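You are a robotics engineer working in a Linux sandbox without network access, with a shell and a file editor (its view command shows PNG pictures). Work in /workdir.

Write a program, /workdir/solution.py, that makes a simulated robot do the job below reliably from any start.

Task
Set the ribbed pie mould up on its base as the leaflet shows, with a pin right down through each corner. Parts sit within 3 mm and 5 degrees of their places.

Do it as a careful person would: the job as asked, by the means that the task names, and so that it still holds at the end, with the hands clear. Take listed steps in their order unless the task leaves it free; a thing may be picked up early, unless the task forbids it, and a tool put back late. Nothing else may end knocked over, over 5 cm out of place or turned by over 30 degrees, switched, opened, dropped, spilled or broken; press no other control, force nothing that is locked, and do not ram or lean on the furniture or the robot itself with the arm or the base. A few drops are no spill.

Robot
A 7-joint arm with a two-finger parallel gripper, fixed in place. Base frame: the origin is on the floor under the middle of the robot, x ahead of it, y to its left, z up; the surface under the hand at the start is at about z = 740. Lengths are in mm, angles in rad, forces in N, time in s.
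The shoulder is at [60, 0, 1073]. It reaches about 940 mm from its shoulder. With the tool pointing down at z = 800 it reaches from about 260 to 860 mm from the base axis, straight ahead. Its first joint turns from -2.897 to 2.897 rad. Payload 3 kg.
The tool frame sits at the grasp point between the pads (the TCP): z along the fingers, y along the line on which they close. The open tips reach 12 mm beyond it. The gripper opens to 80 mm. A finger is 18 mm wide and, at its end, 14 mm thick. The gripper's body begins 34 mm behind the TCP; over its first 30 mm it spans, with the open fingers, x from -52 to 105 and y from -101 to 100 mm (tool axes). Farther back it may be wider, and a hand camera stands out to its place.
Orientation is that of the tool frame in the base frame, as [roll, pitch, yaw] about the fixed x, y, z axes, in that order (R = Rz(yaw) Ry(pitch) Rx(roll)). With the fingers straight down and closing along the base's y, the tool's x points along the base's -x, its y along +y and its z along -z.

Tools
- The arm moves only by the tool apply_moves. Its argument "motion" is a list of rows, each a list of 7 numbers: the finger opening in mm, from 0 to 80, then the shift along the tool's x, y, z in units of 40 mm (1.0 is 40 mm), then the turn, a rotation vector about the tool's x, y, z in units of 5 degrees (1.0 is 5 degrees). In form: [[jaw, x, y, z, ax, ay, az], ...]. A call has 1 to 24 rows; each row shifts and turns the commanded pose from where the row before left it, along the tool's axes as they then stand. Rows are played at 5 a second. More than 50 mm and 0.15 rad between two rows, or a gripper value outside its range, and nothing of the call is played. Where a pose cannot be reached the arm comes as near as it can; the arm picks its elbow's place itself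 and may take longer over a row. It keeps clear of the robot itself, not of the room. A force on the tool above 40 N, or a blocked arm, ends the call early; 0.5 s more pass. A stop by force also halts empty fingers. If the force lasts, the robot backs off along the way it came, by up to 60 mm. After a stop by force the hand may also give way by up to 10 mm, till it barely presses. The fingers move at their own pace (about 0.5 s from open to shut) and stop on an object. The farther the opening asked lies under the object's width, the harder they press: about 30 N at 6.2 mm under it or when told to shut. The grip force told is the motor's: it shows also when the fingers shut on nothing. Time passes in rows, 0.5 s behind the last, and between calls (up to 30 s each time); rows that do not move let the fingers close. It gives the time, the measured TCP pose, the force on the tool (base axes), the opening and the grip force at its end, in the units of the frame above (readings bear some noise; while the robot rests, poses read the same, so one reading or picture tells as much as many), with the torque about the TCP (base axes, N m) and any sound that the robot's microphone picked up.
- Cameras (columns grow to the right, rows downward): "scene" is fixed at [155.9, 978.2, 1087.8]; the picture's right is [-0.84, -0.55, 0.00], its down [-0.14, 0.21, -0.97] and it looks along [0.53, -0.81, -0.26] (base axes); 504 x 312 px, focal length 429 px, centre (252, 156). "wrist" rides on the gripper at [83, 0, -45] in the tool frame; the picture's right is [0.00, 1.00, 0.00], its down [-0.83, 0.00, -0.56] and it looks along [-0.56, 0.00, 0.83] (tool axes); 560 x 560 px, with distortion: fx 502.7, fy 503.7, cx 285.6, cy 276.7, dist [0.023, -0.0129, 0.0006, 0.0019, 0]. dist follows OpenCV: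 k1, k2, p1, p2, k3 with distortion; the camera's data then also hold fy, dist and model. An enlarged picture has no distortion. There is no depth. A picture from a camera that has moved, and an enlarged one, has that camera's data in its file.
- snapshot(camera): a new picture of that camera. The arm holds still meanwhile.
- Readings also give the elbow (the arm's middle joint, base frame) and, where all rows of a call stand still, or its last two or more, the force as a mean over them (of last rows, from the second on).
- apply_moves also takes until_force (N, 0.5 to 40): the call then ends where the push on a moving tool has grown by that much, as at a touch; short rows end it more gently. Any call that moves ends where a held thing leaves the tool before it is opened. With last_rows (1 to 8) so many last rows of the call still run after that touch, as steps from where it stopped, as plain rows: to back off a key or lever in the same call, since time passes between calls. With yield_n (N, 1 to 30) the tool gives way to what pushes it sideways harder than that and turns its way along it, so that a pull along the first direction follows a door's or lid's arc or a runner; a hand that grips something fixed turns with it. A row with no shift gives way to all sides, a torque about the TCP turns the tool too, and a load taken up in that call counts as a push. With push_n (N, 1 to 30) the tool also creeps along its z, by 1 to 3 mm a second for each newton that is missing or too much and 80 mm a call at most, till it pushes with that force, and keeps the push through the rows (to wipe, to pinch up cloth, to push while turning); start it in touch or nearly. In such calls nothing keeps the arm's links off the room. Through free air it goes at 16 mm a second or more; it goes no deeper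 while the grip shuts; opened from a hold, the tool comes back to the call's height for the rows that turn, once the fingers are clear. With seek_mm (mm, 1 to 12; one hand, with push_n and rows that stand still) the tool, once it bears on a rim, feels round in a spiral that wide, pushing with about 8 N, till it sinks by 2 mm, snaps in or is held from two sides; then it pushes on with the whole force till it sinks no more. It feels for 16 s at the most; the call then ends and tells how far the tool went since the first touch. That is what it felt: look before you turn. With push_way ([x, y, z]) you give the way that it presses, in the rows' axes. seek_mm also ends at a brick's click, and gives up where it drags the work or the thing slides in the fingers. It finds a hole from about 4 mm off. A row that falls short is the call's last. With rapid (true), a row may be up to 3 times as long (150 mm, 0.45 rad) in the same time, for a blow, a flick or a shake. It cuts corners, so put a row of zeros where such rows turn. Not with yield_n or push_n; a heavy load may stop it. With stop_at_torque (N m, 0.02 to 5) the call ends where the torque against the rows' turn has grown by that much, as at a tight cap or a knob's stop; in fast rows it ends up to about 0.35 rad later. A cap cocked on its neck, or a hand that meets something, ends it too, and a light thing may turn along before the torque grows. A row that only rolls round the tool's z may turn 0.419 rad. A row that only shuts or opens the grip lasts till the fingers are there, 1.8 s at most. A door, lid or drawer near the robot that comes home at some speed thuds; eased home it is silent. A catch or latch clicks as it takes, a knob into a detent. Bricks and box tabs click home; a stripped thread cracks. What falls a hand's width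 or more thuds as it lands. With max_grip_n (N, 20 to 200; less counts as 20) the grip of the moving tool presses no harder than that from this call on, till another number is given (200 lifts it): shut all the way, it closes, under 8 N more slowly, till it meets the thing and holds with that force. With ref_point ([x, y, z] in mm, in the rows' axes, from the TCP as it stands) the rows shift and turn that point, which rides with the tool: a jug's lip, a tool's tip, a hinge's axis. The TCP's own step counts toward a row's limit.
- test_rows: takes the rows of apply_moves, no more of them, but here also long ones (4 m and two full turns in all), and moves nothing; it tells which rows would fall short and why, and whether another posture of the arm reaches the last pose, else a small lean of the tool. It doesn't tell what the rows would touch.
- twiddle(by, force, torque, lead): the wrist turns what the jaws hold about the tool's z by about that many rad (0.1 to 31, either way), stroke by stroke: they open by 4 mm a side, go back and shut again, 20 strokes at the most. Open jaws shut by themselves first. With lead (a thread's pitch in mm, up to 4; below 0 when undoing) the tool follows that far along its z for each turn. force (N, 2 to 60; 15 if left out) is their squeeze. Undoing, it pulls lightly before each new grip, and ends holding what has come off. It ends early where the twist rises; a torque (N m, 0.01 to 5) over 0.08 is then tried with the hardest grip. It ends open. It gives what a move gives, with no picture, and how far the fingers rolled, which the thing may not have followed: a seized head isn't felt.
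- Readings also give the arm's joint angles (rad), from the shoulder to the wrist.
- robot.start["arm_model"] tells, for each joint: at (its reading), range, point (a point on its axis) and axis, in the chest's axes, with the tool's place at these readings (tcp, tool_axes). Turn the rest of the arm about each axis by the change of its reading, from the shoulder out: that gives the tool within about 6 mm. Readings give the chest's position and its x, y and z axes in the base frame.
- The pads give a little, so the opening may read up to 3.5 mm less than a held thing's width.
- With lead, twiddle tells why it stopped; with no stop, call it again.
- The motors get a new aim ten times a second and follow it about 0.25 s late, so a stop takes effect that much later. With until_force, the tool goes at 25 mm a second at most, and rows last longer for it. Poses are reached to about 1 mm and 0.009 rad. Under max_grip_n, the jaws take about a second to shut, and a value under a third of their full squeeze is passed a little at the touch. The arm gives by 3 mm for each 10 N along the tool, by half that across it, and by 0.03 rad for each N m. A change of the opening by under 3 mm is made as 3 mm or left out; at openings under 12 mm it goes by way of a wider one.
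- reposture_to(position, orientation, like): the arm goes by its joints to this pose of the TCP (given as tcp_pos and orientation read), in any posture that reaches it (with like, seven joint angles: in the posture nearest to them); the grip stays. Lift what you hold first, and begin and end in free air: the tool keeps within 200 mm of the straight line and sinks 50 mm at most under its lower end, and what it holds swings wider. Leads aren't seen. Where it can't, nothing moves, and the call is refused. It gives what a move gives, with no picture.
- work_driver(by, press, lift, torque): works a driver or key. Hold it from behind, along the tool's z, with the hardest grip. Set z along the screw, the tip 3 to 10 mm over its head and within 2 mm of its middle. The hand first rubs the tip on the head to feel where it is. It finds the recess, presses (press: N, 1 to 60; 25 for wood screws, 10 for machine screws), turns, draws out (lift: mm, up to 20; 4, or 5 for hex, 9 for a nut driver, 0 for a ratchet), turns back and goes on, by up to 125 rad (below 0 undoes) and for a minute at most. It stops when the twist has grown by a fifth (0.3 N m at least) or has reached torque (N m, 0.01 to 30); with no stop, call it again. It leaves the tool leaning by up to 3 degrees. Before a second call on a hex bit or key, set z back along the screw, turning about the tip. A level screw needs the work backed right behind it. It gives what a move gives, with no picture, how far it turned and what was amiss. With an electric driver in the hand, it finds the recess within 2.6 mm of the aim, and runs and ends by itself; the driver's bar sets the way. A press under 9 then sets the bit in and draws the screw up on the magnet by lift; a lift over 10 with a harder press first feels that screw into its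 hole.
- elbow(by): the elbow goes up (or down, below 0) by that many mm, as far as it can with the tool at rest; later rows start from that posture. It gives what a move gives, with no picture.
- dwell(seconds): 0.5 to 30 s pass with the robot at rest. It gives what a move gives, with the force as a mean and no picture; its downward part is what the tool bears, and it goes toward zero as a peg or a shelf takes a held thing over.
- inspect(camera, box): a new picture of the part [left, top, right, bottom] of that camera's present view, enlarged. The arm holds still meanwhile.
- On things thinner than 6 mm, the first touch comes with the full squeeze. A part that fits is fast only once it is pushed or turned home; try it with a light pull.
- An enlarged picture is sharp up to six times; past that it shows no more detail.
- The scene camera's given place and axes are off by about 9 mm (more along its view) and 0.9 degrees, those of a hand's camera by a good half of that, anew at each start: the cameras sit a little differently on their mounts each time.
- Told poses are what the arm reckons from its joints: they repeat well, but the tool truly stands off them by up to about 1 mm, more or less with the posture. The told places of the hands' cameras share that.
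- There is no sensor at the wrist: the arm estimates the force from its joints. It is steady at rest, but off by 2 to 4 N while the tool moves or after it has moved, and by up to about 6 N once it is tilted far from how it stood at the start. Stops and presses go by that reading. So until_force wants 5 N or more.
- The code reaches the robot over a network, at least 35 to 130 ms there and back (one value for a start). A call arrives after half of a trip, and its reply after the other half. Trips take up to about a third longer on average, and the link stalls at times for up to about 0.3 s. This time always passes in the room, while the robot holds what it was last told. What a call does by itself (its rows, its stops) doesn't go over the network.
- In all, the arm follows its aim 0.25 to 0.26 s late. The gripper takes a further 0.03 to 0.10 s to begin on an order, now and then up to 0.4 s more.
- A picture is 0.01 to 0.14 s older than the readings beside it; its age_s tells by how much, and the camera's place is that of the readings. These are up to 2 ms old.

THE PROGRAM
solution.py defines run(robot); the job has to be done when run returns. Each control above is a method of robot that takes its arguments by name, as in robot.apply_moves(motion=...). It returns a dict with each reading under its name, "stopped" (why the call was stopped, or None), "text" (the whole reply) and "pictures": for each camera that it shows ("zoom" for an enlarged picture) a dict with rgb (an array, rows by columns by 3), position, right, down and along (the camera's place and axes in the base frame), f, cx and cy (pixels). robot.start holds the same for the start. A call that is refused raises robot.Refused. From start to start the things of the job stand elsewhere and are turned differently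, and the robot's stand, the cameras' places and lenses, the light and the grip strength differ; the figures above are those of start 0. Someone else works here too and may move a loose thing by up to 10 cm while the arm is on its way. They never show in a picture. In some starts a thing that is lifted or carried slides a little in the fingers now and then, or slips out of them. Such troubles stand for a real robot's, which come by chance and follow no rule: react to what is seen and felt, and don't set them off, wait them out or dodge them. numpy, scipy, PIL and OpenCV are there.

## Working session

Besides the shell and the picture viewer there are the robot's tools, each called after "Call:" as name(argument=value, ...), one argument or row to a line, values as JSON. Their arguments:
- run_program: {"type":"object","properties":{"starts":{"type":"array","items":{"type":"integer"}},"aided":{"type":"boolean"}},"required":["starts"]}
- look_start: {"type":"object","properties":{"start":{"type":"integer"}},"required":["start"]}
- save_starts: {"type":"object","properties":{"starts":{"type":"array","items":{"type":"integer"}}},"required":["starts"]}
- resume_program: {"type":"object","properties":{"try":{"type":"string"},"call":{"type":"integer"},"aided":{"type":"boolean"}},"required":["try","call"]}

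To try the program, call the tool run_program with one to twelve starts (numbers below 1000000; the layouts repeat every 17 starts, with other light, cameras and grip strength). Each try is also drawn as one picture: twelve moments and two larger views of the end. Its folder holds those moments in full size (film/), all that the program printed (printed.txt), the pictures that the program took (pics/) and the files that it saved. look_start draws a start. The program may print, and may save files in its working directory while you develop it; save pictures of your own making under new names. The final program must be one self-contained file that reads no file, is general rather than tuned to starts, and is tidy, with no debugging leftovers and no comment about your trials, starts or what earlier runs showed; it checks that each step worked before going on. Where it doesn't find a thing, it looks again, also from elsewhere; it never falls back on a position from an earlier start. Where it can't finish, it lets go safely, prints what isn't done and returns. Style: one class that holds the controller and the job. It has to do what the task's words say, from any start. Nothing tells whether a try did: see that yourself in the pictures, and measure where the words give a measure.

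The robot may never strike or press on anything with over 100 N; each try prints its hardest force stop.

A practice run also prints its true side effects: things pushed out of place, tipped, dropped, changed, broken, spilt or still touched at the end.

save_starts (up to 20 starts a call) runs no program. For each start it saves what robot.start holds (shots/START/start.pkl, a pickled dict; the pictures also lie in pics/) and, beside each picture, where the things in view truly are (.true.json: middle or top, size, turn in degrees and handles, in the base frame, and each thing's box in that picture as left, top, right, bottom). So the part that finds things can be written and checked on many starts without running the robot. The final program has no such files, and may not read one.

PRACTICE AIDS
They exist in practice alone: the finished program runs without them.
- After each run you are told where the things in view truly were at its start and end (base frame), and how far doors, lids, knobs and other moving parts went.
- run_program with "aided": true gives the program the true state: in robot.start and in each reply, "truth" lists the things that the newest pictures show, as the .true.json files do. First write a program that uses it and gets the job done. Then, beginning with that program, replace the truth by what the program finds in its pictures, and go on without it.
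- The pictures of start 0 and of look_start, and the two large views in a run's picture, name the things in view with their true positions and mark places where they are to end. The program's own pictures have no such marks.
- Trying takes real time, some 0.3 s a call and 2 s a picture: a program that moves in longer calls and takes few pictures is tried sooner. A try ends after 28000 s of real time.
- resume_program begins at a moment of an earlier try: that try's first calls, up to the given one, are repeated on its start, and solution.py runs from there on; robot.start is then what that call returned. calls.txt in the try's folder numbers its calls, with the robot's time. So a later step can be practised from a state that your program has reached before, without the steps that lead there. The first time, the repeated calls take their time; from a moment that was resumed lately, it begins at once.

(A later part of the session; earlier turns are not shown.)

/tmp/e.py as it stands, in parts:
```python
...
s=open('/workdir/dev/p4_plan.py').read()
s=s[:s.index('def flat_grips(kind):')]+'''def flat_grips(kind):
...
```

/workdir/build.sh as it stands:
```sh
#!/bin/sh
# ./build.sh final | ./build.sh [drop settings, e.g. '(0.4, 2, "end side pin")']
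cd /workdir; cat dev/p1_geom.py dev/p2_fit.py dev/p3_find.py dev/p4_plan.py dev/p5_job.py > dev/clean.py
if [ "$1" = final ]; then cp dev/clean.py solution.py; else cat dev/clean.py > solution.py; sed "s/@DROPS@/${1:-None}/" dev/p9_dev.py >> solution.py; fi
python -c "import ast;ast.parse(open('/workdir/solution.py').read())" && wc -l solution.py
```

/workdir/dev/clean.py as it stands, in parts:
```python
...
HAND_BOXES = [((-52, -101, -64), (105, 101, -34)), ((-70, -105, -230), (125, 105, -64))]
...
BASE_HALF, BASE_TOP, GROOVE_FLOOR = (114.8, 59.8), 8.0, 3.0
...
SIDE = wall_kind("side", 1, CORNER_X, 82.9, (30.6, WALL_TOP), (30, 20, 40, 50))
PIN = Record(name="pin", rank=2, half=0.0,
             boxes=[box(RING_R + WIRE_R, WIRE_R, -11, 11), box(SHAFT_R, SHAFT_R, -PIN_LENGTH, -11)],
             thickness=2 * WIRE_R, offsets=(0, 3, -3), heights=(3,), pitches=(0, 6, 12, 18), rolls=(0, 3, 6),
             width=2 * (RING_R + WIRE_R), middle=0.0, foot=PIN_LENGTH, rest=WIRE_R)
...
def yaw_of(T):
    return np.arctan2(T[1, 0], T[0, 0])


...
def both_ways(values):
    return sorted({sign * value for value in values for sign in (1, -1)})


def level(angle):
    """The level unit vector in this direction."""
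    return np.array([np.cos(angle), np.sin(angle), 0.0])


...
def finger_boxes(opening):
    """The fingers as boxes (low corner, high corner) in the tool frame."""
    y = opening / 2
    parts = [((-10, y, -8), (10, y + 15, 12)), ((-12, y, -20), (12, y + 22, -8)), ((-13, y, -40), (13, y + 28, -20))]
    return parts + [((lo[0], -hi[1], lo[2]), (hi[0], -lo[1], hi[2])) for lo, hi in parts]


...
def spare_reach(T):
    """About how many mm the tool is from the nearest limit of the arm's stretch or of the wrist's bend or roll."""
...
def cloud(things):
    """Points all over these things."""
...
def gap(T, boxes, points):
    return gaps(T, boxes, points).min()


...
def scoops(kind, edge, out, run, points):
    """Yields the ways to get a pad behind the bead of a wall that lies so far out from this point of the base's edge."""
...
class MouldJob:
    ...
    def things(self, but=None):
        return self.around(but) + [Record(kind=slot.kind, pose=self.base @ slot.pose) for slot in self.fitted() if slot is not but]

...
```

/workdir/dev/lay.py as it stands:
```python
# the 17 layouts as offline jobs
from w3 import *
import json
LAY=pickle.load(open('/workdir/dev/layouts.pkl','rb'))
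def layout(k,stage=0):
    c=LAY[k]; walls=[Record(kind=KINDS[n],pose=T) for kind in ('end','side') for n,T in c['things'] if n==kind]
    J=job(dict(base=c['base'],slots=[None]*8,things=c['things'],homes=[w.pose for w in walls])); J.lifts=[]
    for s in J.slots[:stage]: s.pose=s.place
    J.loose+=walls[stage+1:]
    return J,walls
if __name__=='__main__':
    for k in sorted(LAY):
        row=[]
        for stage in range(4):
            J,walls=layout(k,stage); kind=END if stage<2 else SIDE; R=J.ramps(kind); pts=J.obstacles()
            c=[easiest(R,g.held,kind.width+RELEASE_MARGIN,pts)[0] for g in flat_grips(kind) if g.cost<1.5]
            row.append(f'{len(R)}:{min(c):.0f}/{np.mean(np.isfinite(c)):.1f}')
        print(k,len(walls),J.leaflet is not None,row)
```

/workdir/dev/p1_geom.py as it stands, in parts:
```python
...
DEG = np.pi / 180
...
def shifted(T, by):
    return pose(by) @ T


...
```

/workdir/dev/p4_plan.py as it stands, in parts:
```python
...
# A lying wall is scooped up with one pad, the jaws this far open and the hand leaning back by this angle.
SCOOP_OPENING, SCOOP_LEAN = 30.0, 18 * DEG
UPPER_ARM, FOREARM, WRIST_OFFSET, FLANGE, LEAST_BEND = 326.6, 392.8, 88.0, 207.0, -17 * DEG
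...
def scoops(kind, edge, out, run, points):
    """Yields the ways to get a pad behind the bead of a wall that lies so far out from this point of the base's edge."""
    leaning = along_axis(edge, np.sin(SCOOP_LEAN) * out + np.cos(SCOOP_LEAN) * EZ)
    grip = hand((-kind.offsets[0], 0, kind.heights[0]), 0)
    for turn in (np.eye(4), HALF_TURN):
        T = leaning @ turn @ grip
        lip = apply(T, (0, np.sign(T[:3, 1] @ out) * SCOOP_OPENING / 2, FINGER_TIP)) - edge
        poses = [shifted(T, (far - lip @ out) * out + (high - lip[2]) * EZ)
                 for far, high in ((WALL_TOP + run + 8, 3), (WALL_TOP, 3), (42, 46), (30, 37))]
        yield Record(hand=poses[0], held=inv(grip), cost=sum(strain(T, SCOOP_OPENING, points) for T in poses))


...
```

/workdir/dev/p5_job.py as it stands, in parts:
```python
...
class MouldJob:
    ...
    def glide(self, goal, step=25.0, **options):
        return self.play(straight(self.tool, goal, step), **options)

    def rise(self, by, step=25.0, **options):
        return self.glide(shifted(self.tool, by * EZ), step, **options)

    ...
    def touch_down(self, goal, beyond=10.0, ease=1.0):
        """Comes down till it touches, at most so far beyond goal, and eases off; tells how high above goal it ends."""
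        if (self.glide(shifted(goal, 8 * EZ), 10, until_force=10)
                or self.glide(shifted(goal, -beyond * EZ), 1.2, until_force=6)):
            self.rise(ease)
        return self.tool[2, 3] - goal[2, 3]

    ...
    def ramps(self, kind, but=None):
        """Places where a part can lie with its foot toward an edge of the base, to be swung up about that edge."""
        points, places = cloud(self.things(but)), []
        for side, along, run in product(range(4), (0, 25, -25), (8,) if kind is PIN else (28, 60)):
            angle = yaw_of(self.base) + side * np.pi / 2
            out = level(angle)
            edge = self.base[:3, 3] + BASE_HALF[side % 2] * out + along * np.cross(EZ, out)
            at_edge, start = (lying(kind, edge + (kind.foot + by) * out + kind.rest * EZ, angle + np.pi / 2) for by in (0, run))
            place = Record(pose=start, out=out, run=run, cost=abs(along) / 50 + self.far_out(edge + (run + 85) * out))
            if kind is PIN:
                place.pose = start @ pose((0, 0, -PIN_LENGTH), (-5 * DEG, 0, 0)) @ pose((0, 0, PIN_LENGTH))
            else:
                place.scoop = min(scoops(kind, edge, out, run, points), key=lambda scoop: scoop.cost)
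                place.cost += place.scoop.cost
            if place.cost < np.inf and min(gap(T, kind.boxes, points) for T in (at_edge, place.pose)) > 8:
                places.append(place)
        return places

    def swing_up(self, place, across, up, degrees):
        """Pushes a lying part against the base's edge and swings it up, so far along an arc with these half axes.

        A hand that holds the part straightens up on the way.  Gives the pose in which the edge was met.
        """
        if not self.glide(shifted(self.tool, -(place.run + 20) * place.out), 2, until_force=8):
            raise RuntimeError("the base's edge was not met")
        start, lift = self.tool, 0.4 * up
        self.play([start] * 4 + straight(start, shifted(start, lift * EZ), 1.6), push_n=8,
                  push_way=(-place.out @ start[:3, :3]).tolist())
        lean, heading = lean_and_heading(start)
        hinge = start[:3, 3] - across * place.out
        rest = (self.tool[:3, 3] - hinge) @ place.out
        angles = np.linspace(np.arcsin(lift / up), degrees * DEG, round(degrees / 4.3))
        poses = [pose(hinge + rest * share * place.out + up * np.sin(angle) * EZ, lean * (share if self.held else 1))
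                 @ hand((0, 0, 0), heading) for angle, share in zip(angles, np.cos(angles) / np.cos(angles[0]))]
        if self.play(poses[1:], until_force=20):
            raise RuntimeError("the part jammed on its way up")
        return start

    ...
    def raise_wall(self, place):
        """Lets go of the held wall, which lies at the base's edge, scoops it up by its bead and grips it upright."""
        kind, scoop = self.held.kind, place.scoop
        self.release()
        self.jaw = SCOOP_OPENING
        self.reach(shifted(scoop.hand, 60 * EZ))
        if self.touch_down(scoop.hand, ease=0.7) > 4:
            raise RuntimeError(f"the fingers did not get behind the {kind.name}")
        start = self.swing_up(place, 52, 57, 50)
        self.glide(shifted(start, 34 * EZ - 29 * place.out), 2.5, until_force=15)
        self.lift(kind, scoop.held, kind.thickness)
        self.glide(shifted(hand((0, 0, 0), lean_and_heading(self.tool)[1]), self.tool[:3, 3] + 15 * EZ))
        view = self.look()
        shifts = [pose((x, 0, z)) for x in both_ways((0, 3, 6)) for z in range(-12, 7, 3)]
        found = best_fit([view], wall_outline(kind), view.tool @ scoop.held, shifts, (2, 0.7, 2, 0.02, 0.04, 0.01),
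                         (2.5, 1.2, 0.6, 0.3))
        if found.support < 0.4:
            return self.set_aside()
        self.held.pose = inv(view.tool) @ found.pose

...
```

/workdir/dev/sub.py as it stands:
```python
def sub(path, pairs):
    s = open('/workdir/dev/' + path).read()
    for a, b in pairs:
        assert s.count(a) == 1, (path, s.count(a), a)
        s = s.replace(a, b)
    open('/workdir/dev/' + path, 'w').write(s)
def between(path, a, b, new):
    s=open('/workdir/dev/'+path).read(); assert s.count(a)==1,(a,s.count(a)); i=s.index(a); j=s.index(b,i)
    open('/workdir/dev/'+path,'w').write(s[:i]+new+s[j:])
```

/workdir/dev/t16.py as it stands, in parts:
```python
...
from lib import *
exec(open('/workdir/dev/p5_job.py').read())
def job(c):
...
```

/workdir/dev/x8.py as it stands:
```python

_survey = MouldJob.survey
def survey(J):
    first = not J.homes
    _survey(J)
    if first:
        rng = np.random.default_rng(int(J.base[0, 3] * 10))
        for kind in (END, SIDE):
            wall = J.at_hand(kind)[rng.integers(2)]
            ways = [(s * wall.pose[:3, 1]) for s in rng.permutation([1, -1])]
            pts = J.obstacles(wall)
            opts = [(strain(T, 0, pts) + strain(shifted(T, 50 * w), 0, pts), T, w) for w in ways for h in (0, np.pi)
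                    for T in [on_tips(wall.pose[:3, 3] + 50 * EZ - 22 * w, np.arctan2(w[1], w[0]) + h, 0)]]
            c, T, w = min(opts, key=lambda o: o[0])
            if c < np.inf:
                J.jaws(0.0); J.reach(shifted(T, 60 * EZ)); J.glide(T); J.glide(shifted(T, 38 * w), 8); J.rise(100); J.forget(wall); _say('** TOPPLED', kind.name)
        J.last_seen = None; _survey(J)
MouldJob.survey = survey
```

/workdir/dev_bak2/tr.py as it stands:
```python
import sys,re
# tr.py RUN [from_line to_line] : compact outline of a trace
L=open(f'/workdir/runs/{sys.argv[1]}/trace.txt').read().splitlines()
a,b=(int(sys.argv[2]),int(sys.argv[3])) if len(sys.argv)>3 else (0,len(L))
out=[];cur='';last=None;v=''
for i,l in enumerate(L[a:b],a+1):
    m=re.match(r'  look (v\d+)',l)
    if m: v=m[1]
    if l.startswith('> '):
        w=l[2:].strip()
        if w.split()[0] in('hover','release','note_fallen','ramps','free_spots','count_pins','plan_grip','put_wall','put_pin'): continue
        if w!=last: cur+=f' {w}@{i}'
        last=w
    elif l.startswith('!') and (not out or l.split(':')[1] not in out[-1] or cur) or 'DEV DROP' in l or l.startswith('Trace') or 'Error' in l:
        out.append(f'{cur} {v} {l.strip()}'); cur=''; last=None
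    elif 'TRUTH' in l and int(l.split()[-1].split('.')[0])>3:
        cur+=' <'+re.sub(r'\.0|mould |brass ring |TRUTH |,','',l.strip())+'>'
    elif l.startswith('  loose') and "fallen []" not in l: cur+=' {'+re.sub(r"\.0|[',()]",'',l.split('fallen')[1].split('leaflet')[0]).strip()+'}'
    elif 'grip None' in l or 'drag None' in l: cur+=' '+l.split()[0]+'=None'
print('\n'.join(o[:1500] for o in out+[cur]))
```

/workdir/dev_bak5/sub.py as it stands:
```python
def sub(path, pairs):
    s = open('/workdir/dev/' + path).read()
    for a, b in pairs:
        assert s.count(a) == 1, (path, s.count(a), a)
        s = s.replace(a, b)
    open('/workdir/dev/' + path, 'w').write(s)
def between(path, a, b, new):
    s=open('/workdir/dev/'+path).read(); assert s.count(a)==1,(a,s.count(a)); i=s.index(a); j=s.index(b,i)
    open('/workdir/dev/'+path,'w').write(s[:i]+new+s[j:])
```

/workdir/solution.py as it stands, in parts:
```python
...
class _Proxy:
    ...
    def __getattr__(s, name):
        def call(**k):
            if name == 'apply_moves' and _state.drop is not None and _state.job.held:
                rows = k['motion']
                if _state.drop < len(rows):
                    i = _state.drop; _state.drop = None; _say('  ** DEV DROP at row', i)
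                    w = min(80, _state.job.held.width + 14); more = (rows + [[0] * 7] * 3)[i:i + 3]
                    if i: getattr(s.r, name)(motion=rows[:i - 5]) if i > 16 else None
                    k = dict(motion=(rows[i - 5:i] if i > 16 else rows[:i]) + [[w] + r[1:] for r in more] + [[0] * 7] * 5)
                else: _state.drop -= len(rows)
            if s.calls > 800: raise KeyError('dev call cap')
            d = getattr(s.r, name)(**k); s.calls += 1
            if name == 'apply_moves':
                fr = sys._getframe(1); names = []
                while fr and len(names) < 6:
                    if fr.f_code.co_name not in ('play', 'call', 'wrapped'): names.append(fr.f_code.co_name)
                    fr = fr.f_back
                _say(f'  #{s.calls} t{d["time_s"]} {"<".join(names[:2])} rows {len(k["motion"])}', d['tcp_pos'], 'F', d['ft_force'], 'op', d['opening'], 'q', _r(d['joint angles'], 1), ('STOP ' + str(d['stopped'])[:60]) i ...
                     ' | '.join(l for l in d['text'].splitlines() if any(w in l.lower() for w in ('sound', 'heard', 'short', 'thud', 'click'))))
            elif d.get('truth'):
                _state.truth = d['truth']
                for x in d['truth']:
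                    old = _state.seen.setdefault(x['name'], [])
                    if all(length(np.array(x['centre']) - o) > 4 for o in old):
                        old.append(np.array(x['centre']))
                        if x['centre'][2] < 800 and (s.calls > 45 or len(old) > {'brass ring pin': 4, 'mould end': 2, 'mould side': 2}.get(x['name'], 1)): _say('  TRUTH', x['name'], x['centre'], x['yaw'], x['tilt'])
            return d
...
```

```bash
cd /workdir && python - <<'EOF'
exec(open('/workdir/dev/sub.py').read())
sub('p1_geom.py' if 'SCOOP_OPENING, SCOOP_LEAN' in open('/workdir/dev/p1_geom.py').read() else 'p4_plan.py', [("SCOOP_OPENING, SCOOP_LEAN = 30.0, 18 * DEG", "SCOOP_OPENING, SCOOP_LEAN = 44.0, 10 * DEG")])
sub('p4_plan.py', [("(42, 46), (30, 37))", "(50, 40), (33, 37))")])
sub('p5_job.py', [
("""    def swing_up(self, place, across, up, degrees):
""", """    def meet_edge(self, place):
        if not self.glide(shifted(self.tool, -(place.run + 20) * place.out), 2, until_force=8):
            raise RuntimeError("the base's edge was not met")

    def swing_up(self, place, across, up, degrees):
"""),
("""        if not self.glide(shifted(self.tool, -(place.run + 20) * place.out), 2, until_force=8):
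            raise RuntimeError("the base's edge was not met")
        start, lift""", """        self.meet_edge(place)
        start, lift"""),
("""        if self.touch_down(scoop.hand, ease=0.7) > 4:
            raise RuntimeError(f"the fingers did not get behind the {kind.name}")
        start = self.swing_up(place, 52, 57, 50)
""", """        if self.touch_down(scoop.hand, ease=0.5) > 4:
            raise RuntimeError(f"the fingers did not get behind the {kind.name}")
        self.meet_edge(place)
        # The pad has to reach well under the bead, so it feels for the table once more.
        self.glide(shifted(self.tool, 2.5 * place.out))
        self.rise(-6, 1.2, until_force=6)
        self.rise(0.3)
        start = self.swing_up(place, 52, 57, 40)
""")])
EOF
cd dev && timeout 500 python lay.py 2>&1 | tail -20
```

```text
0 4 True ['12:0/1.0', '12:0/1.0', '0:inf/0.0', '0:inf/0.0']
1 4 True ['9:1/1.0', '1:8/0.3', '0:inf/0.0', '0:inf/0.0']
2 4 True ['6:7/0.5', '8:1/1.0', '0:inf/0.0', '0:inf/0.0']
3 4 True ['8:2/1.0', '12:0/1.0', '0:inf/0.0', '0:inf/0.0']
4 4 True ['6:10/0.5', '0:inf/0.0', '0:inf/0.0', '0:inf/0.0']
5 4 True ['16:0/1.0', '12:4/1.0', '0:inf/0.0', '0:inf/0.0']
6 4 True ['12:4/1.0', '4:12/1.0', '0:inf/0.0', '0:inf/0.0']
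7 4 True ['6:4/1.0', '2:5/0.5', '0:inf/0.0', '0:inf/0.0']
8 4 True ['10:1/1.0', '12:0/1.0', '0:inf/0.0', '0:inf/0.0']
9 4 True ['12:7/1.0', '12:7/1.0', '0:inf/0.0', '0:inf/0.0']
10 4 True ['6:4/1.0', '0:inf/0.0', '0:inf/0.0', '0:inf/0.0']
11 4 True ['12:2/1.0', '7:1/1.0', '0:inf/0.0', '0:inf/0.0']
12 4 True ['9:0/1.0', '12:0/1.0', '0:inf/0.0', '0:inf/0.0']
13 4 True ['12:2/1.0', '12:0/1.0', '0:inf/0.0', '0:inf/0.0']
14 4 True ['17:2/1.0', '15:3/1.0', '0:inf/0.0', '0:inf/0.0']
```

```bash
cd /workdir && python dev/tr.py 038_start10 | cut -c1-330 | head -8; grep -n -B22 "did not get behind" runs/038_start10/trace.txt | cut -c1-200 | head -40; grep -n -B14 "did not get behind" runs/038_start2/trace.txt | cut -c1-200 | head -20
```

```text
 calibrate@1 seek@55 survey@56 <side [529 403 746] -82 90> <end [582 122 749] -92 85> {[end [582 122 748] side [529 402 746]]} {[end [582 122 748] side [529 402 746]]} stand_up@151 take@152 raise_wall@173 swing_up@183 v34 ! raise_wall: the fingers did not close on the end
 regroup@191 check@194 <end [545 166 746] 94 91> {[side [529 402 746]]} seek@202 {[side [529 402 746] end [545 165 745]]} stand_up@227 take@228 raise_wall@246 swing_up@256 v41 ! raise_wall: the fingers did not close on the side
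 regroup@264 check@267 <side [714 269 746] -176 90> {[end [545 165 745]]} seek@274 {[side [714 269 745] end [545 165 745]]} grip=None drag side@301 seek@309 <side [736 307 746] -176 90> {[side [735 306 745] end [545 165 745]]} stand_up@335 take@336 raise_wall@355 swing_up@364 {[end [545 165 745]]} set_aside@378 grip=None drag en
 regroup@463 check@466 <end [527 139 746] 94 91> seek@474 {[end [527 139 745]]} stand_up@499 take@500 raise_wall@520 v67 ! raise_wall: the fingers did not get behind the end
 regroup@531 check@534 seek@541 {[end [526 139 745]]} stand_up@566 take@567 raise_wall@587 v74 ! raise_wall: the fingers did not get behind the end
 regroup@598 check@601 seek@608 {[end [527 139 745]]} drag end@631 seek@639 <end [504 98 746] 94 91> {[end [503 98 745]]} stand_up@665 take@666 raise_wall@686 v85 ! raise_wall: the fingers did not get behind the end
 regroup@697 check@700 seek@707 {[end [526 139 746]]} drag end@730 seek@738 <end [518 92 746] 93 91> {[end [518 91 746]]} stand_up@764 take@765 raise_wall@784 v96 ! raise_wall: the fingers did not get behind the end
 regroup@795 check@798 seek@805 {[end [526 138 745]]} drag end@828 seek@836 <end [491 108 746] 92 91> {[end [491 107 746]]} stand_up@862 take@863 raise_wall@883 v107 ! raise_wall: the fingers did not get behind the end
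439-  look v60 #240
440-   fit fit_lying v60 flat_outline sup 0.79 n 144 d [-0.46, 0.0, 0.3] [-0.0, -0.07, -0.0] eff 0.0
441-  #241 t529.1 glide<touch_down rows 3 [507.1, 134.7, 763.5] F [0.2, 0.7, 2.2] op 80.2 q [0.4, 0.4, -0.1, 2.5, 0.2, 0.2, 1.6]  
442-  #242 t532.0 glide<touch_down rows 12 [506.8, 134.8, 751.8] F [-1.4, -1.2, 5.8] op 79.8 q [0.4, 0.5, -0.1, 2.4, 0.2, 0.2, 1.6]  
443-  #243 t533.4 jaws<lift rows 3 [508.1, 134.9, 752.0] F [0.0, -0.4, 6.5] op 61.2 q [0.4, 0.5, -0.1, 2.4, 0.2, 0.2, 1.6]  
444-  #244 t534.8 glide<lift rows 4 [506.6, 134.1, 784.8] F [0.4, 0.9, 1.6] op 61.2 q [0.5, 0.4, -0.2, 2.5, 0.2, 0.3, 1.7]  
445-  #245 t535.7 glide<lift rows 2 [506.3, 134.3, 835.2] F [-0.5, 1.1, 0.1] op 61.2 q [0.5, 0.2, -0.2, 2.5, 0.1, 0.4, 1.7]  
446-> ramps end
447-  n 6 cpu 0.1
448-  #246 t536.8 travel<reach rows 2 [527.2, 138.6, 835.3] F [0.5, 0.2, 0.7] op 61.2 q [0.5, 0.3, -0.2, 2.4, 0.1, 0.4, 1.7]  
449-  #247 t540.4 glide<touch_down rows 8 [526.1, 139.2, 758.5] F [0.7, 0.7, 1.0] op 61.2 q [0.5, 0.5, -0.1, 2.4, 0.2, 0.3, 1.6]  
450-  #248 t542.7 glide<touch_down rows 15 [526.2, 139.0, 751.9] F [0.6, 0.6, 2.0] op 61.2 q [0.5, 0.5, -0.1, 2.4, 0.2, 0.3, 1.6] STOP stopped in row 9: the force on the tool changed by as much a 
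451-  #249 t543.5 glide<rise rows 1 [526.2, 139.0, 752.8] F [0.6, 0.6, 0.8] op 61.2 q [0.5, 0.5, -0.1, 2.4, 0.2, 0.3, 1.6]  
452-> raise_wall 
453-> release
454-  #250 t544.9 jaws<release rows 3 [526.2, 139.0, 752.8] F [0.6, 0.6, 1.3] op 73.3 q [0.5, 0.5, -0.1, 2.4, 0.2, 0.3, 1.6]  
455-  #251 t546.0 glide<rise rows 3 [525.9, 138.8, 782.6] F [1.1, 0.1, 1.4] op 73.3 q [0.5, 0.4, -0.2, 2.4, 0.2, 0.3, 1.6]  
456-  #252 t547.0 glide<rise rows 2 [525.3, 138.7, 832.3] F [-0.3, 0.3, 0.7] op 73.3 q [0.5, 0.3, -0.2, 2.4, 0.1, 0.4, 1.7]  
457-  #253 t548.4 travel<reach rows 4 [498.7, 137.7, 818.0] F [0.1, 0.2, 1.4] op 30.0 q [0.6, 0.3, -0.3, 2.7, 0.1, -0.1, 1.8]  
458-  #254 t551.0 glide<touch_down rows 6 [498.0, 136.6, 765.0] F [0.9, -0.9, 0.6] op 30.0 q [0.6, 0.5, -0.2, 2.6, 0.1, -0.3, 1.8]  
459-  #255 t552.8 glide<touch_down rows 15 [497.6, 136.6, 760.3] F [0.1, -0.6, 1.5] op 30.0 q [0.5, 0.5, -0.2, 2.6, 0.1, -0.3, 1.8] STOP stopped in row 6: the force on the tool changed by as much a 
460-  #256 t553.5 glide<rise rows 1 [497.8, 136.8, 761.6] F [0.5, -0.5, 1.0] op 30.0 q [0.5, 0.5, -0.2, 2.6, 0.1, -0.3, 1.8]  
461:! raise_wall: the fingers did not get behind the end
462:! stand_up: the fingers did not get behind the end
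--
507-   fit fit_lying v67 flat_outline sup 0.79 n 144 d [0.27, 0.0, -0.1] [0.0, 0.01, 0.0] eff 0.0
508-  #276 t608.2 glide<touch_down rows 3 [526.0, 138.8, 762.9] F [-0.2, 0.2, 0.0] op 80.2 q [0.5, 0.5, -0.1, 2.4, 0.2, 0.3, 1.6]  
509-  #277 t611.1 glide<touch_down rows 11 [525.7, 138.5, 751.8] F [-1.1, 0.3, 1.5] op 80.2 q [0.4, 0.5, -0.1, 2.4, 0.2, 0.3, 1.6] STOP stopped in row 11: the force on the tool changed by as much  
510-  #278 t611.8 glide<rise rows 1 [525.7, 138.4, 751.8] F [-1.0, 0.3, 1.3] op 80.2 q [0.4, 0.5, -0.1, 2.4, 0.2, 0.3, 1.6]  
511-  #279 t613.2 jaws<lift rows 3 [526.1, 138.7, 751.8] F [-0.2, -0.4, 1.0] op 61.2 q [0.4, 0.5, -0.1, 2.4, 0.2, 0.3, 1.6]  
512-  #280 t614.6 glide<lift rows 4 [525.7, 138.6, 786.7] F [-0.1, 1.3, 0.4] op 61.2 q [0.5, 0.4, -0.2, 2.4, 0.2, 0.3, 1.6]  
513-  #281 t615.7 glide<lift rows 3 [525.7, 138.4, 836.5] F [-0.5, 0.2, -0.1] op 61.2 q [0.5, 0.3, -0.2, 2.4, 0.1, 0.4, 1.7]  
514-> ramps end
515-  n 6 cpu 0.1
516-  #282 t616.8 travel<reach rows 2 [525.9, 138.5, 836.7] F [0.1, -0.6, 0.4] op 61.2 q [0.5, 0.3, -0.2, 2.4, 0.2, 0.4, 1.7]  
517-  #283 t620.5 glide<touch_down rows 8 [526.0, 138.6, 759.1] F [-0.4, 0.1, 1.0] op 61.2 q [0.5, 0.5, -0.1, 2.4, 0.2, 0.3, 1.6]  
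518-  #284 t623.0 glide<touch_down rows 16 [526.1, 138.6, 751.9] F [-0.6, 0.0, 1.7] op 61.2 q [0.5, 0.5, -0.1, 2.4, 0.3, 0.3, 1.6] STOP stopped in row 10: the force on the tool changed by as much  
519-  #285 t623.8 glide<rise rows 1 [526.3, 138.7, 752.6] F [-0.9, 0.1, 1.2] op 61.2 q [0.5, 0.5, -0.1, 2.4, 0.2, 0.3, 1.6]  
520-> raise_wall 
521-> release
680-  n 6 cpu 0.1
681-  #360 t789.8 travel<reach rows 3 [450.0, 361.9, 836.3] F [0.4, -0.6, 1.0] op 61.3 q [0.9, 0.4, -0.2, 2.3, 0.1, 0.5, -0.8]  
682-  #361 t793.4 glide<touch_down rows 8 [449.8, 360.6, 759.3] F [0.6, -0.3, 0.4] op 61.3 q [0.9, 0.6, -0.1, 2.2, 0.2, 0.4, -0.9]  
683-  #362 t795.7 glide<touch_down rows 15 [450.4, 362.1, 753.0] F [-0.7, -0.6, 0.8] op 61.3 q [0.9, 0.6, -0.1, 2.2, 0.2, 0.3, -0.9] STOP stopped in row 9: the force on the tool changed by as much a 
684-  #363 t796.5 glide<rise rows 1 [450.3, 361.8, 753.8] F [-0.9, -0.6, -0.1] op 61.3 q [0.9, 0.6, -0.1, 2.2, 0.2, 0.3, -0.9]  
685-> raise_wall 
686-> release
687-  #364 t797.9 jaws<release rows 3 [450.4, 361.9, 753.8] F [-0.9, -0.6, 0.3] op 73.3 q [0.9, 0.6, -0.1, 2.2, 0.2, 0.3, -0.9]  
688-  #365 t799.4 glide<rise rows 4 [450.2, 361.5, 784.1] F [-0.8, -1.3, 0.2] op 73.3 q [0.9, 0.5, -0.1, 2.3, 0.2, 0.4, -0.9]  
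689-  #366 t800.6 glide<rise rows 3 [450.0, 361.9, 834.5] F [-1.3, 0.2, 0.8] op 73.3 q [0.9, 0.4, -0.2, 2.3, 0.1, 0.5, -0.8]  
690-  #367 t801.9 travel<reach rows 4 [421.6, 361.7, 817.4] F [-1.1, 0.7, 2.8] op 30.2 q [1.3, 0.4, -0.5, 2.5, -0.3, 0.2, -0.3]  
691-  #368 t804.6 glide<touch_down rows 6 [421.7, 362.5, 765.6] F [-0.3, -1.2, 0.6] op 30.2 q [1.3, 0.6, -0.5, 2.4, -0.3, 0.0, -0.3]  
692-  #369 t806.8 glide<touch_down rows 15 [421.4, 362.4, 760.7] F [-3.4, -3.7, 6.7] op 30.2 q [1.3, 0.6, -0.5, 2.4, -0.3, 0.0, -0.3] STOP stopped in row 9: the force on the tool changed by as much a 
693-  #370 t807.6 glide<rise rows 1 [421.5, 362.5, 762.0] F [-0.5, -1.2, 0.1] op 30.2 q [1.3, 0.6, -0.5, 2.4, -0.3, 0.0, -0.3]  
694:! raise_wall: the fingers did not get behind the end
695:! stand_up: the fingers did not get behind the end
```

```bash
cd /workdir/dev && cat lay.py; cd /workdir; ./build.sh && cd dev && timeout 500 python lay.py 2>&1 | tail -16
```

```text
# the 17 layouts as offline jobs
from w3 import *
import json
LAY=pickle.load(open('/workdir/dev/layouts.pkl','rb'))
def layout(k,stage=0):
    c=LAY[k]; walls=[Record(kind=KINDS[n],pose=T) for kind in ('end','side') for n,T in c['things'] if n==kind]
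    J=job(dict(base=c['base'],slots=[None]*8,things=c['things'],homes=[w.pose for w in walls])); J.lifts=[]
    for s in J.slots[:stage]: s.pose=s.place
    J.loose+=walls[stage+1:]
    return J,walls
if __name__=='__main__':
    for k in sorted(LAY):
        row=[]
        for stage in range(4):
            J,walls=layout(k,stage); kind=END if stage<2 else SIDE; R=J.ramps(kind); pts=J.obstacles()
            c=[easiest(R,g.held,kind.width+RELEASE_MARGIN,pts)[0] for g in flat_grips(kind) if g.cost<1.5]
            row.append(f'{len(R)}:{min(c):.0f}/{np.mean(np.isfinite(c)):.1f}')
        print(k,len(walls),J.leaflet is not None,row)
2170 solution.py
0 4 True ['12:0/1.0', '12:0/1.0', '0:inf/0.0', '0:inf/0.0']
1 4 True ['9:1/1.0', '1:8/0.3', '0:inf/0.0', '0:inf/0.0']
2 4 True ['6:7/0.5', '8:1/1.0', '0:inf/0.0', '0:inf/0.0']
3 4 True ['8:2/1.0', '12:0/1.0', '0:inf/0.0', '0:inf/0.0']
4 4 True ['6:10/0.5', '0:inf/0.0', '0:inf/0.0', '0:inf/0.0']
5 4 True ['16:0/1.0', '12:4/1.0', '0:inf/0.0', '0:inf/0.0']
6 4 True ['12:4/1.0', '4:12/1.0', '0:inf/0.0', '0:inf/0.0']
7 4 True ['6:4/1.0', '2:5/0.5', '0:inf/0.0', '0:inf/0.0']
8 4 True ['10:1/1.0', '12:0/1.0', '0:inf/0.0', '0:inf/0.0']
9 4 True ['12:7/1.0', '12:7/1.0', '0:inf/0.0', '0:inf/0.0']
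10 4 True ['6:4/1.0', '0:inf/0.0', '0:inf/0.0', '0:inf/0.0']
11 4 True ['12:2/1.0', '7:1/1.0', '0:inf/0.0', '0:inf/0.0']
12 4 True ['9:0/1.0', '12:0/1.0', '0:inf/0.0', '0:inf/0.0']
13 4 True ['12:2/1.0', '12:0/1.0', '0:inf/0.0', '0:inf/0.0']
14 4 True ['17:2/1.0', '15:3/1.0', '0:inf/0.0', '0:inf/0.0']
```

```bash
cd /workdir/dev && cat w3.py | head -30; python - <<'EOF'
from lay import *
J,w=layout(0,2); pts=cloud(J.things())
print([s.pose is not None for s in J.slots])
for side in (1,3):
    angle = yaw_of(J.base) + side*np.pi/2; out=level(angle); edge=J.base[:3,3]+BASE_HALF[1]*out
    for sc in scoops(SIDE,edge,out,28,pts):
        T=sc.hand; print(side, sc.cost, T[:3,3].round(), spare_reach(T), gap(T,HAND_BOXES[:1],pts),gap(T,HAND_BOXES[1:],pts), gap(T,finger_boxes(44),pts))
        T=shifted(T,-36*out); print('   ', spare_reach(T), gap(T,HAND_BOXES[:1],pts),gap(T,HAND_BOXES[1:],pts), gap(T,finger_boxes(44),pts))
EOF
```

```text
from t16 import *
def vjob(run,n):
    V=load(run); v=V[n]
    first=[u for u in V.values() if u.things and sum(k in('end','side') for k,_ in u.things)>=3]
    homes=[T for k,T in first[0].things if k in('end','side')] if first else None
    J=job(dict(base=v.base,slots=v.slots,things=v.things,homes=homes))
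    th=[Record(kind=KINDS[k],pose=T) for k,T in v.things]
    J.loose=[t for t in th if t.kind in (END,SIDE,PIN) and not lies(t.pose)]; J.fallen=[t for t in th if t.kind in (END,SIDE,PIN) and lies(t.pose)]; J.lifts=[]
    return J,v
def plan_im(J,part=None,name=''):
    im=np.full((420,480,3),255,np.uint8)
    for q in px(J.obstacles(but=part)): cv2.circle(im,tuple(q),1,(90,90,90),-1)
    if part:
        for q in px(cloud([part])[1:]): cv2.circle(im,tuple(q),1,(255,0,0),-1)
        a,b=px(apply(part.pose,[(-part.kind.half,0,0),(part.kind.half,0,0)])); cv2.line(im,tuple(a),tuple(b),(255,0,255),2)
        for r in J.ramps(part.kind,but=part): cv2.circle(im,tuple(px(r.pose[None,:3,3])[0]),2,(0,0,255),-1)
    for q in px(np.array([T[:3,3] for T in J.homes])): cv2.circle(im,tuple(q),4,(0,160,0),1)
    cv2.circle(im,tuple(px(SHOULDER[None])[0]),400,(200,200,200)); cv2.putText(im,name,(5,15),0,0.5,(0,0,0))
    return im
if __name__=='__main__':
    ims=[]
    for run,n in (('034_start30',63),('034_start30',180),('031_start5',54)):
        J,v=vjob(run,n)
        if not J.fallen: print(run,n,'no fallen'); continue
        part=J.fallen[0]; R=J.ramps(part.kind,but=part)
        print(run,n,len(R),[rr(r.cost,1) for r in R], J.plan_lift(part) is not None)
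        pts=J.obstacles(but=part)
        print(' grip strain',sorted(rr(strain(part.pose@g.hand,part.kind.width+9,pts),1) for g in flat_grips(part.kind))[:5])
        ims.append(plan_im(J,part,f'{run}/{n}'))
    cv2.imwrite('/workdir/pics/a.png',np.hstack(ims)[...,::-1])
[True, True, False, False, False, False, False, False]
1 inf [483. 124. 758.] 105.90650397849082 16.488922644923363 39.010601302111695 65.77309341990818
    111.43251321824769 1.2707965691033678 31.270796569103368 45.09876906299843
1 inf [539. 102. 758.] 116.12353364224526 16.488922644923264 9.84416937132778 65.77309341990811
    122.89943684826244 1.2707965691033678 9.84416937132778 45.0987690629984
3 inf [638. 360. 758.] 84.24186987159806 0.0 2.3918458535032414 29.57670486305775
    112.91148439271171 0.0 1.7210137186057182 45.09876906299856
3 inf [582. 381. 758.] 115.67405080307543 16.488922644923367 15.945930960779565 65.77309341990818
    119.30167030709123 1.2707965691033678 25.663862840318455 45.09876906299852
```

```bash
cd /workdir && python - <<'EOF'
exec(open('/workdir/dev/sub.py').read())
sub('p5_job.py', [
("""        for side, along, run in product(range(4), (0, 25, -25), (8,) if kind is PIN else (28, 60)):
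""", """        for side, along, run in product(range(4), both_ways((0, 25, 56)), (8,) if kind is PIN else (28, 60)):
            if abs(along) + kind.offsets[0] > BASE_HALF[1 - side % 2] - 25:
                continue
""")])
EOF
./build.sh && cd dev && timeout 500 python lay.py 2>&1 | tail -16
```

```text
2172 solution.py
0 4 True ['14:0/1.0', '14:0/1.0', '2:2/1.0', '2:2/1.0']
1 4 True ['11:1/1.0', '1:8/0.3', '3:3/1.0', '4:2/1.0']
2 4 True ['6:7/0.5', '10:1/1.0', '0:inf/0.0', '0:inf/0.0']
3 4 True ['10:2/1.0', '14:0/1.0', '3:2/1.0', '3:2/1.0']
4 4 True ['6:10/0.5', '0:inf/0.0', '4:2/1.0', '4:2/1.0']
5 4 True ['22:0/1.0', '14:4/1.0', '4:4/1.0', '4:4/1.0']
6 4 True ['16:4/1.0', '6:11/1.0', '4:12/1.0', '4:12/1.0']
7 4 True ['9:4/1.0', '3:5/1.0', '2:5/0.9', '2:5/1.0']
8 4 True ['12:1/1.0', '16:0/1.0', '1:5/0.1', '0:inf/0.0']
9 4 True ['16:7/1.0', '14:7/1.0', '4:8/1.0', '4:8/1.0']
10 4 True ['10:2/1.0', '4:2/1.0', '0:inf/0.0', '4:2/1.0']
11 4 True ['16:2/1.0', '7:1/1.0', '6:2/1.0', '4:2/1.0']
12 4 True ['11:0/1.0', '14:0/1.0', '4:2/1.0', '4:2/1.0']
13 4 True ['16:2/1.0', '14:0/1.0', '2:2/1.0', '2:2/1.0']
14 4 True ['24:1/1.0', '18:3/1.0', '6:5/1.0', '4:11/1.0']
```

```bash
cd /workdir && ./build.sh && python dev/names.py && cat dev/x8.py >> solution.py && sed -i 's/s.calls > 800/s.calls > 700/' solution.py
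```

```text
2172 solution.py
undefined []
unused ['FINGER_HALF', '_', '__init__']
self undefined set() unused {'run', '__init__'}
long lines [656, 1046, 1949]
```

Call:
run_program(
  starts=[0,2,5,8,10],
  aided=true,
)

```text
start 0: the program ran to its end; ended at 712 s after 375 calls; force stops 0; side effects: none; picture: runs/040_start0/film.png
truly, at the start (base frame, mm): mould base middle [560.0, 241.0, 744.0], turned -21.0 degrees; mould end middle [440.0, 73.0, 771.0], turned -92.0 degrees; mould side middle [533.0, 512.0, 771.0], turned -56.0 degrees; mould end middle [580.0, 19.0, 771.0], turned -94.0 degrees; mould side middle [705.0, 503.0, 771.0], turned -89.0 degrees; brass ring pin middle [675.0, 61.0, 790.0], turned -77.0 degrees; brass ring pin middle [686.0, 18.0, 790.0], turned -77.0 degrees; brass ring pin middle [695.0, -26.0, 790.0], turned -77.0 degrees; brass ring pin middle [706.0, -70.0, 790.0], turned -77.0 degrees
truly, at the end (base frame, mm): mould base middle [566.0, 244.0, 744.0], turned -21.0 degrees; mould end middle [650.0, 212.0, 774.0], turned -111.0 degrees; mould side middle [579.0, 278.0, 774.0], turned -21.0 degrees; mould end middle [482.0, 277.0, 774.0], turned -110.0 degrees; mould side middle [554.0, 210.0, 774.0], turned -21.0 degrees; brass ring pin middle [495.0, 310.0, 787.0], turned 159.0 degrees; brass ring pin middle [663.0, 246.0, 787.0], turned -21.0 degrees; brass ring pin middle [638.0, 179.0, 787.0], turned -21.0 degrees; brass ring pin middle [470.0, 243.0, 787.0], turned 159.0 degrees; pin holder middle [689.0, -5.0, 758.0], turned -77.0 degrees; leaflet middle [884.0, 286.0, 873.0], turned -99.0 degrees
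Setback: the fingers did not close on the end.
The mould is set up.
SCORE 8/8 worst [1.2, 1.0, 2.0]
dev drops 0

start 2: the program ran to its end; ended at 586 s after 371 calls; force stops 0; side effects: none; picture: runs/040_start2/film.png
truly, at the start (base frame, mm): mould base middle [620.0, 324.0, 744.0], turned 177.0 degrees; mould end middle [536.0, 180.0, 771.0], turned -123.0 degrees; mould side middle [455.0, 500.0, 771.0], turned -54.0 degrees; mould end middle [555.0, 60.0, 771.0], turned -64.0 degrees; mould side middle [683.0, 592.0, 771.0], turned -113.0 degrees; brass ring pin middle [676.0, 153.0, 790.0], turned -78.0 degrees; brass ring pin middle [686.0, 109.0, 790.0], turned -78.0 degrees; brass ring pin middle [695.0, 65.0, 790.0], turned -78.0 degrees; brass ring pin middle [706.0, 22.0, 790.0], turned -78.0 degrees; pin holder middle [690.0, 86.0, 758.0], turned -78.0 degrees
truly, at the end (base frame, mm): mould base middle [622.0, 324.0, 744.0], turned 177.0 degrees; mould end middle [532.0, 329.0, 774.0], turned -94.0 degrees; mould side middle [625.0, 360.0, 774.0], turned -3.0 degrees; mould end middle [712.0, 319.0, 774.0], turned -94.0 degrees; mould side middle [619.0, 288.0, 774.0], turned -3.0 degrees; brass ring pin middle [714.0, 354.0, 787.0], turned -3.0 degrees; brass ring pin middle [709.0, 283.0, 787.0], turned -3.0 degrees; brass ring pin middle [529.0, 293.0, 787.0], turned -3.0 degrees; brass ring pin middle [535.0, 365.0, 787.0], turned -3.0 degrees; pin holder middle [690.0, 88.0, 758.0], turned -78.0 degrees; leaflet middle [943.0, 361.0, 873.0], turned -102.0 degrees
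Setback: the pin did not go down through the corner.
The mould is set up.
SCORE 8/8 worst [1.3, 1.0, 2.0]
dev drops 0

start 5: the program ran to its end; ended at 563 s after 331 calls; force stops 0; side effects: none; picture: runs/040_start5/film.png
truly, at the start (base frame, mm): mould base middle [542.0, 292.0, 744.0], turned 134.0 degrees; mould end middle [502.0, 79.0, 771.0], turned -98.0 degrees; mould side middle [557.0, 590.0, 771.0], turned -105.0 degrees; mould end middle [647.0, 69.0, 771.0], turned -86.0 degrees; mould side middle [645.0, 601.0, 771.0], turned -84.0 degrees; brass ring pin middle [779.0, 129.0, 790.0], turned -117.0 degrees; brass ring pin middle [759.0, 89.0, 790.0], turned -117.0 degrees; brass ring pin middle [738.0, 49.0, 790.0], turned -117.0 degrees; brass ring pin middle [718.0, 9.0, 790.0], turned -117.0 degrees; pin holder middle [747.0, 69.0, 758.0], turned -117.0 degrees
truly, at the end (base frame, mm): mould base middle [541.0, 291.0, 744.0], turned 133.0 degrees; mould end middle [603.0, 225.0, 774.0], turned 43.0 degrees; mould side middle [569.0, 314.0, 774.0], turned -47.0 degrees; mould end middle [480.0, 356.0, 774.0], turned -137.0 degrees; mould side middle [515.0, 265.0, 774.0], turned -47.0 degrees; brass ring pin middle [630.0, 249.0, 787.0], turned -47.0 degrees; brass ring pin middle [507.0, 381.0, 787.0], turned -47.0 degrees; brass ring pin middle [454.0, 331.0, 787.0], turned -47.0 degrees; brass ring pin middle [577.0, 200.0, 787.0], turned -47.0 degrees; pin holder middle [747.0, 69.0, 758.0], turned -117.0 degrees
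The mould is set up.
SCORE 8/8 worst [2.3, 0.0, 2.0]
dev drops 0

start 8: the program ran to its end; ended at 980 s after 550 calls; force stops 1, the hardest at 40 N; side effects: none; picture: runs/040_start8/film.png
truly, at the start (base frame, mm): mould base middle [698.0, 116.0, 744.0], turned -21.0 degrees; mould end middle [428.0, 34.0, 771.0], turned -103.0 degrees; mould side middle [561.0, 373.0, 771.0], turned -86.0 degrees; mould end middle [515.0, -53.0, 771.0], turned -98.0 degrees; mould side middle [640.0, 419.0, 771.0], turned -82.0 degrees; brass ring pin middle [712.0, -43.0, 790.0], turned -86.0 degrees; brass ring pin middle [716.0, -88.0, 790.0], turned -86.0 degrees; brass ring pin middle [718.0, -133.0, 790.0], turned -86.0 degrees; brass ring pin middle [722.0, -177.0, 790.0], turned -86.0 degrees; pin holder middle [716.0, -111.0, 758.0], turned -86.0 degrees
truly, at the end (base frame, mm): mould base middle [696.0, 110.0, 744.0], turned -20.0 degrees; mould end middle [781.0, 81.0, 774.0], turned -109.0 degrees; mould side middle [708.0, 145.0, 774.0], turned -20.0 degrees; mould end middle [611.0, 141.0, 774.0], turned -109.0 degrees; mould side middle [684.0, 77.0, 774.0], turned -20.0 degrees; brass ring pin middle [769.0, 47.0, 787.0], turned -20.0 degrees; brass ring pin middle [793.0, 114.0, 787.0], turned 160.0 degrees; brass ring pin middle [600.0, 107.0, 787.0], turned -20.0 degrees; brass ring pin middle [623.0, 175.0, 787.0], turned -20.0 degrees; pin holder middle [716.0, -110.0, 758.0], turned -86.0 degrees; leaflet middle [959.0, 136.0, 873.0], turned -88.0 degrees
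Setback: the end slipped out of the fingers.
Setback: the side slipped out of the fingers.
Setback: the end slipped out of the fingers.
Setback: the end slipped out of the fingers.
Setback: the side slipped out of the fingers.
Setback: the side is not where it was.
The mould is set up.
SCORE 8/8 worst [1.8, 1.0, 2.0]
dev drops 0

start 10: the program ran to its end; ended at 1025 s after 528 calls; force stops 0; side effects: none; picture: runs/040_start10/film.png
truly, at the start (base frame, mm): mould base middle [698.0, 177.0, 744.0], turned -176.0 degrees; mould end middle [502.0, 3.0, 771.0], turned -74.0 degrees; mould side middle [565.0, 407.0, 771.0], turned -82.0 degrees; mould end middle [546.0, 124.0, 771.0], turned -93.0 degrees; mould side middle [648.0, 444.0, 771.0], turned -85.0 degrees; brass ring pin middle [680.0, -2.0, 790.0], turned -96.0 degrees; brass ring pin middle [677.0, -46.0, 790.0], turned -96.0 degrees; brass ring pin middle [668.0, -136.0, 790.0], turned -96.0 degrees
truly, at the end (base frame, mm): mould base middle [698.0, 177.0, 744.0], turned -176.0 degrees; mould end middle [608.0, 171.0, 774.0], turned -87.0 degrees; mould side middle [697.0, 213.0, 774.0], turned -176.0 degrees; mould end middle [788.0, 184.0, 774.0], turned -86.0 degrees; mould side middle [701.0, 141.0, 774.0], turned -176.0 degrees; brass ring pin middle [607.0, 207.0, 787.0], turned 4.0 degrees; brass ring pin middle [787.0, 220.0, 787.0], turned -175.0 degrees; brass ring pin middle [790.0, 148.0, 787.0], turned 4.0 degrees; brass ring pin middle [611.0, 135.0, 787.0], turned -176.0 degrees; pin holder middle [674.0, -74.0, 758.0], turned -97.0 degrees; leaflet middle [1007.0, 185.0, 873.0], turned -88.0 degrees
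Setback: the end slipped out of the fingers.
Setback: the end is not where it was.
Setback: the end slipped out of the fingers.
Setback: the end slipped out of the fingers.
Setback: the side slipped out of the fingers.
The mould is set up.
SCORE 8/8 worst [1.9, 1.0, 3.0]
dev drops 0
```

```bash
cd /workdir && cp -r dev dev_bak6 && for s in 0 2 8 10; do echo "== $s"; python dev/tr.py 040_start$s | cut -c1-420; done
```

```text
== 0
 calibrate@1 seek@55 survey@56 <end [540 22 746] -94 91> {[end [541 22 746]]} {[end [541 22 746]]} stand_up@128 take@129 raise_wall@150 swing_up@165 v31 ! raise_wall: the fingers did not close on the end
 regroup@173 check@176 <end [438 316 746] -111 91> seek@184 {[end [437 316 746]]} grip=None drag end@211 seek@219 <end [457 414 746] -111 91> {[end [457 414 746]]} stand_up@245 take@246 raise_wall@265 swing_up@279 check@321 pick end@329 take@336 check@378 pick side@388 take@395 check@441 pick side@453 take@460 check@507 pick pin@521 take@531 check@580 pick pin@596 take@606 check@654 pick pin@672 take@682 check@725 pi
== 2
 calibrate@1 seek@55 survey@56 <end [519 43 746] -64 91> {[end [519 42 746]]} {[end [519 42 746]]} stand_up@129 take@130 raise_wall@149 swing_up@162 check@204 pick end@212 take@219 check@267 pick side@277 take@284 check@331 pick side@343 take@350 check@396 pick pin@410 take@420 check@468 pick pin@484 take@494 v71 ! put_pin: the pin did not go down through the corner
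 regroup@572 check@573 pick pin@639 take@649 check@729 pick pin@749 take@759 check@804
== 8
 calibrate@1 seek@55 survey@56 <end [390 43 746] -103 91> <side [676 424 746] -82 90> {[end [391 43 747] side [677 424 746]]} {[end [391 43 747] side [677 424 746]]} stand_up@152 take@153 v34 ! stand_up: the end slipped out of the fingers
 regroup@170 check@173 <end [406 64 746] -129 91> {[side [677 424 746]]} seek@180 survey@184 {[end [407 64 747] side [677 424 746]]} {[end [407 64 747] side [677 424 746]]} stand_up@228 take@229 raise_wall@248 swing_up@262 {[side [677 424 746]]} check@307 stand_up@319 take@320 v56 ! stand_up: the side slipped out of the fingers
 regroup@338 check@341 <side [734 280 746] -20 90> seek@350 {[side [735 279 746]]} stand_up@375 take@376 raise_wall@395 swing_up@409 set_aside@422 pick end@436 take@444 v69 ! hover: the end slipped out of the fingers
 regroup@464 check@467 <end [610 138 777] -110 4> seek@476 measure_askew end@479 pick end@489 measure_askew end@494 take@505 v81 ! take: the end slipped out of the fingers
 regroup@521 check@524 seek@532 measure_askew end@535 pick end@545 measure_askew end@550 take@561 check@606 pick side@616 take@623 check@670 seek@682 survey@683 pick side@704 take@711 v116 ! take: the side slipped out of the fingers
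 regroup@727 check@730 seek@743 pick side@747 v119 ! pick: the side is not where it was
 regroup@753 check@754 seek@766 pick side@770 take@777 check@823 pick pin@837 take@847 check@896 pick pin@912 take@922 check@966 pick pin@984 take@994 check@1037 pick pin@1057 take@1067 check@1112
== 10
 calibrate@1 seek@55 survey@56 <end [464 -8 746] -74 91> <side [685 447 746] -85 90> {[end [463 -8 745] side [685 447 744]]} {[end [463 -8 745] side [685 447 744]]} stand_up@149 take@150 v34 ! take: the end slipped out of the fingers
 regroup@164 check@167 {[side [685 447 744]]} seek@173 {[end [463 -9 745] side [685 447 744]]} stand_up@198 take@199 <end [482 -93 746] -74 91> v41 ! take: the end is not where it was
 regroup@209 check@212 {[side [685 447 744]]} seek@218 {[end [480 -93 746] side [685 447 744]]} stand_up@244 take@245 v48 ! stand_up: the end slipped out of the fingers
 regroup@262 check@265 <end [582 -71 746] -36 91> {[side [685 447 744]]} seek@272 {[end [582 -71 746] side [685 447 744]]} grip=None drag end@299 seek@307 <end [537 -56 746] -36 91> {[end [536 -56 746] side [685 447 744]]} stand_up@333 take@334 v59 ! stand_up: the end slipped out of the fingers
 regroup@351 check@354 <end [645 124 753] 92 95> {[side [685 447 744]]} seek@361 {[end [646 124 751] side [685 447 744]]} grip=None drag end@388 seek@397 <end [779 73 746] 93 91> <pin [684 -8 790] -136 5> {[end [779 72 745] side [685 447 744]]} stand_up@427 take@428 raise_wall@449 swing_up@463 {[side [685 447 744]]} check@507 stand_up@519 take@520 raise_wall@539 swing_up@553 set_aside@566 v77 ! set_aside: the side sl
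 regroup@571 check@574 seek@583 pick end@588 take@595 check@640 pick side@650 take@657 check@704 pick side@716 take@724 check@770 pick pin@784 take@794 check@842 pick pin@858 take@868 check@911 pick pin@929 take@939 check@982 seek@1002 survey@1003 PIN=None {[pin [687 -8 821]]} {[pin [687 -8 821]]} stand_up@1048 take@1049 check@1099
```

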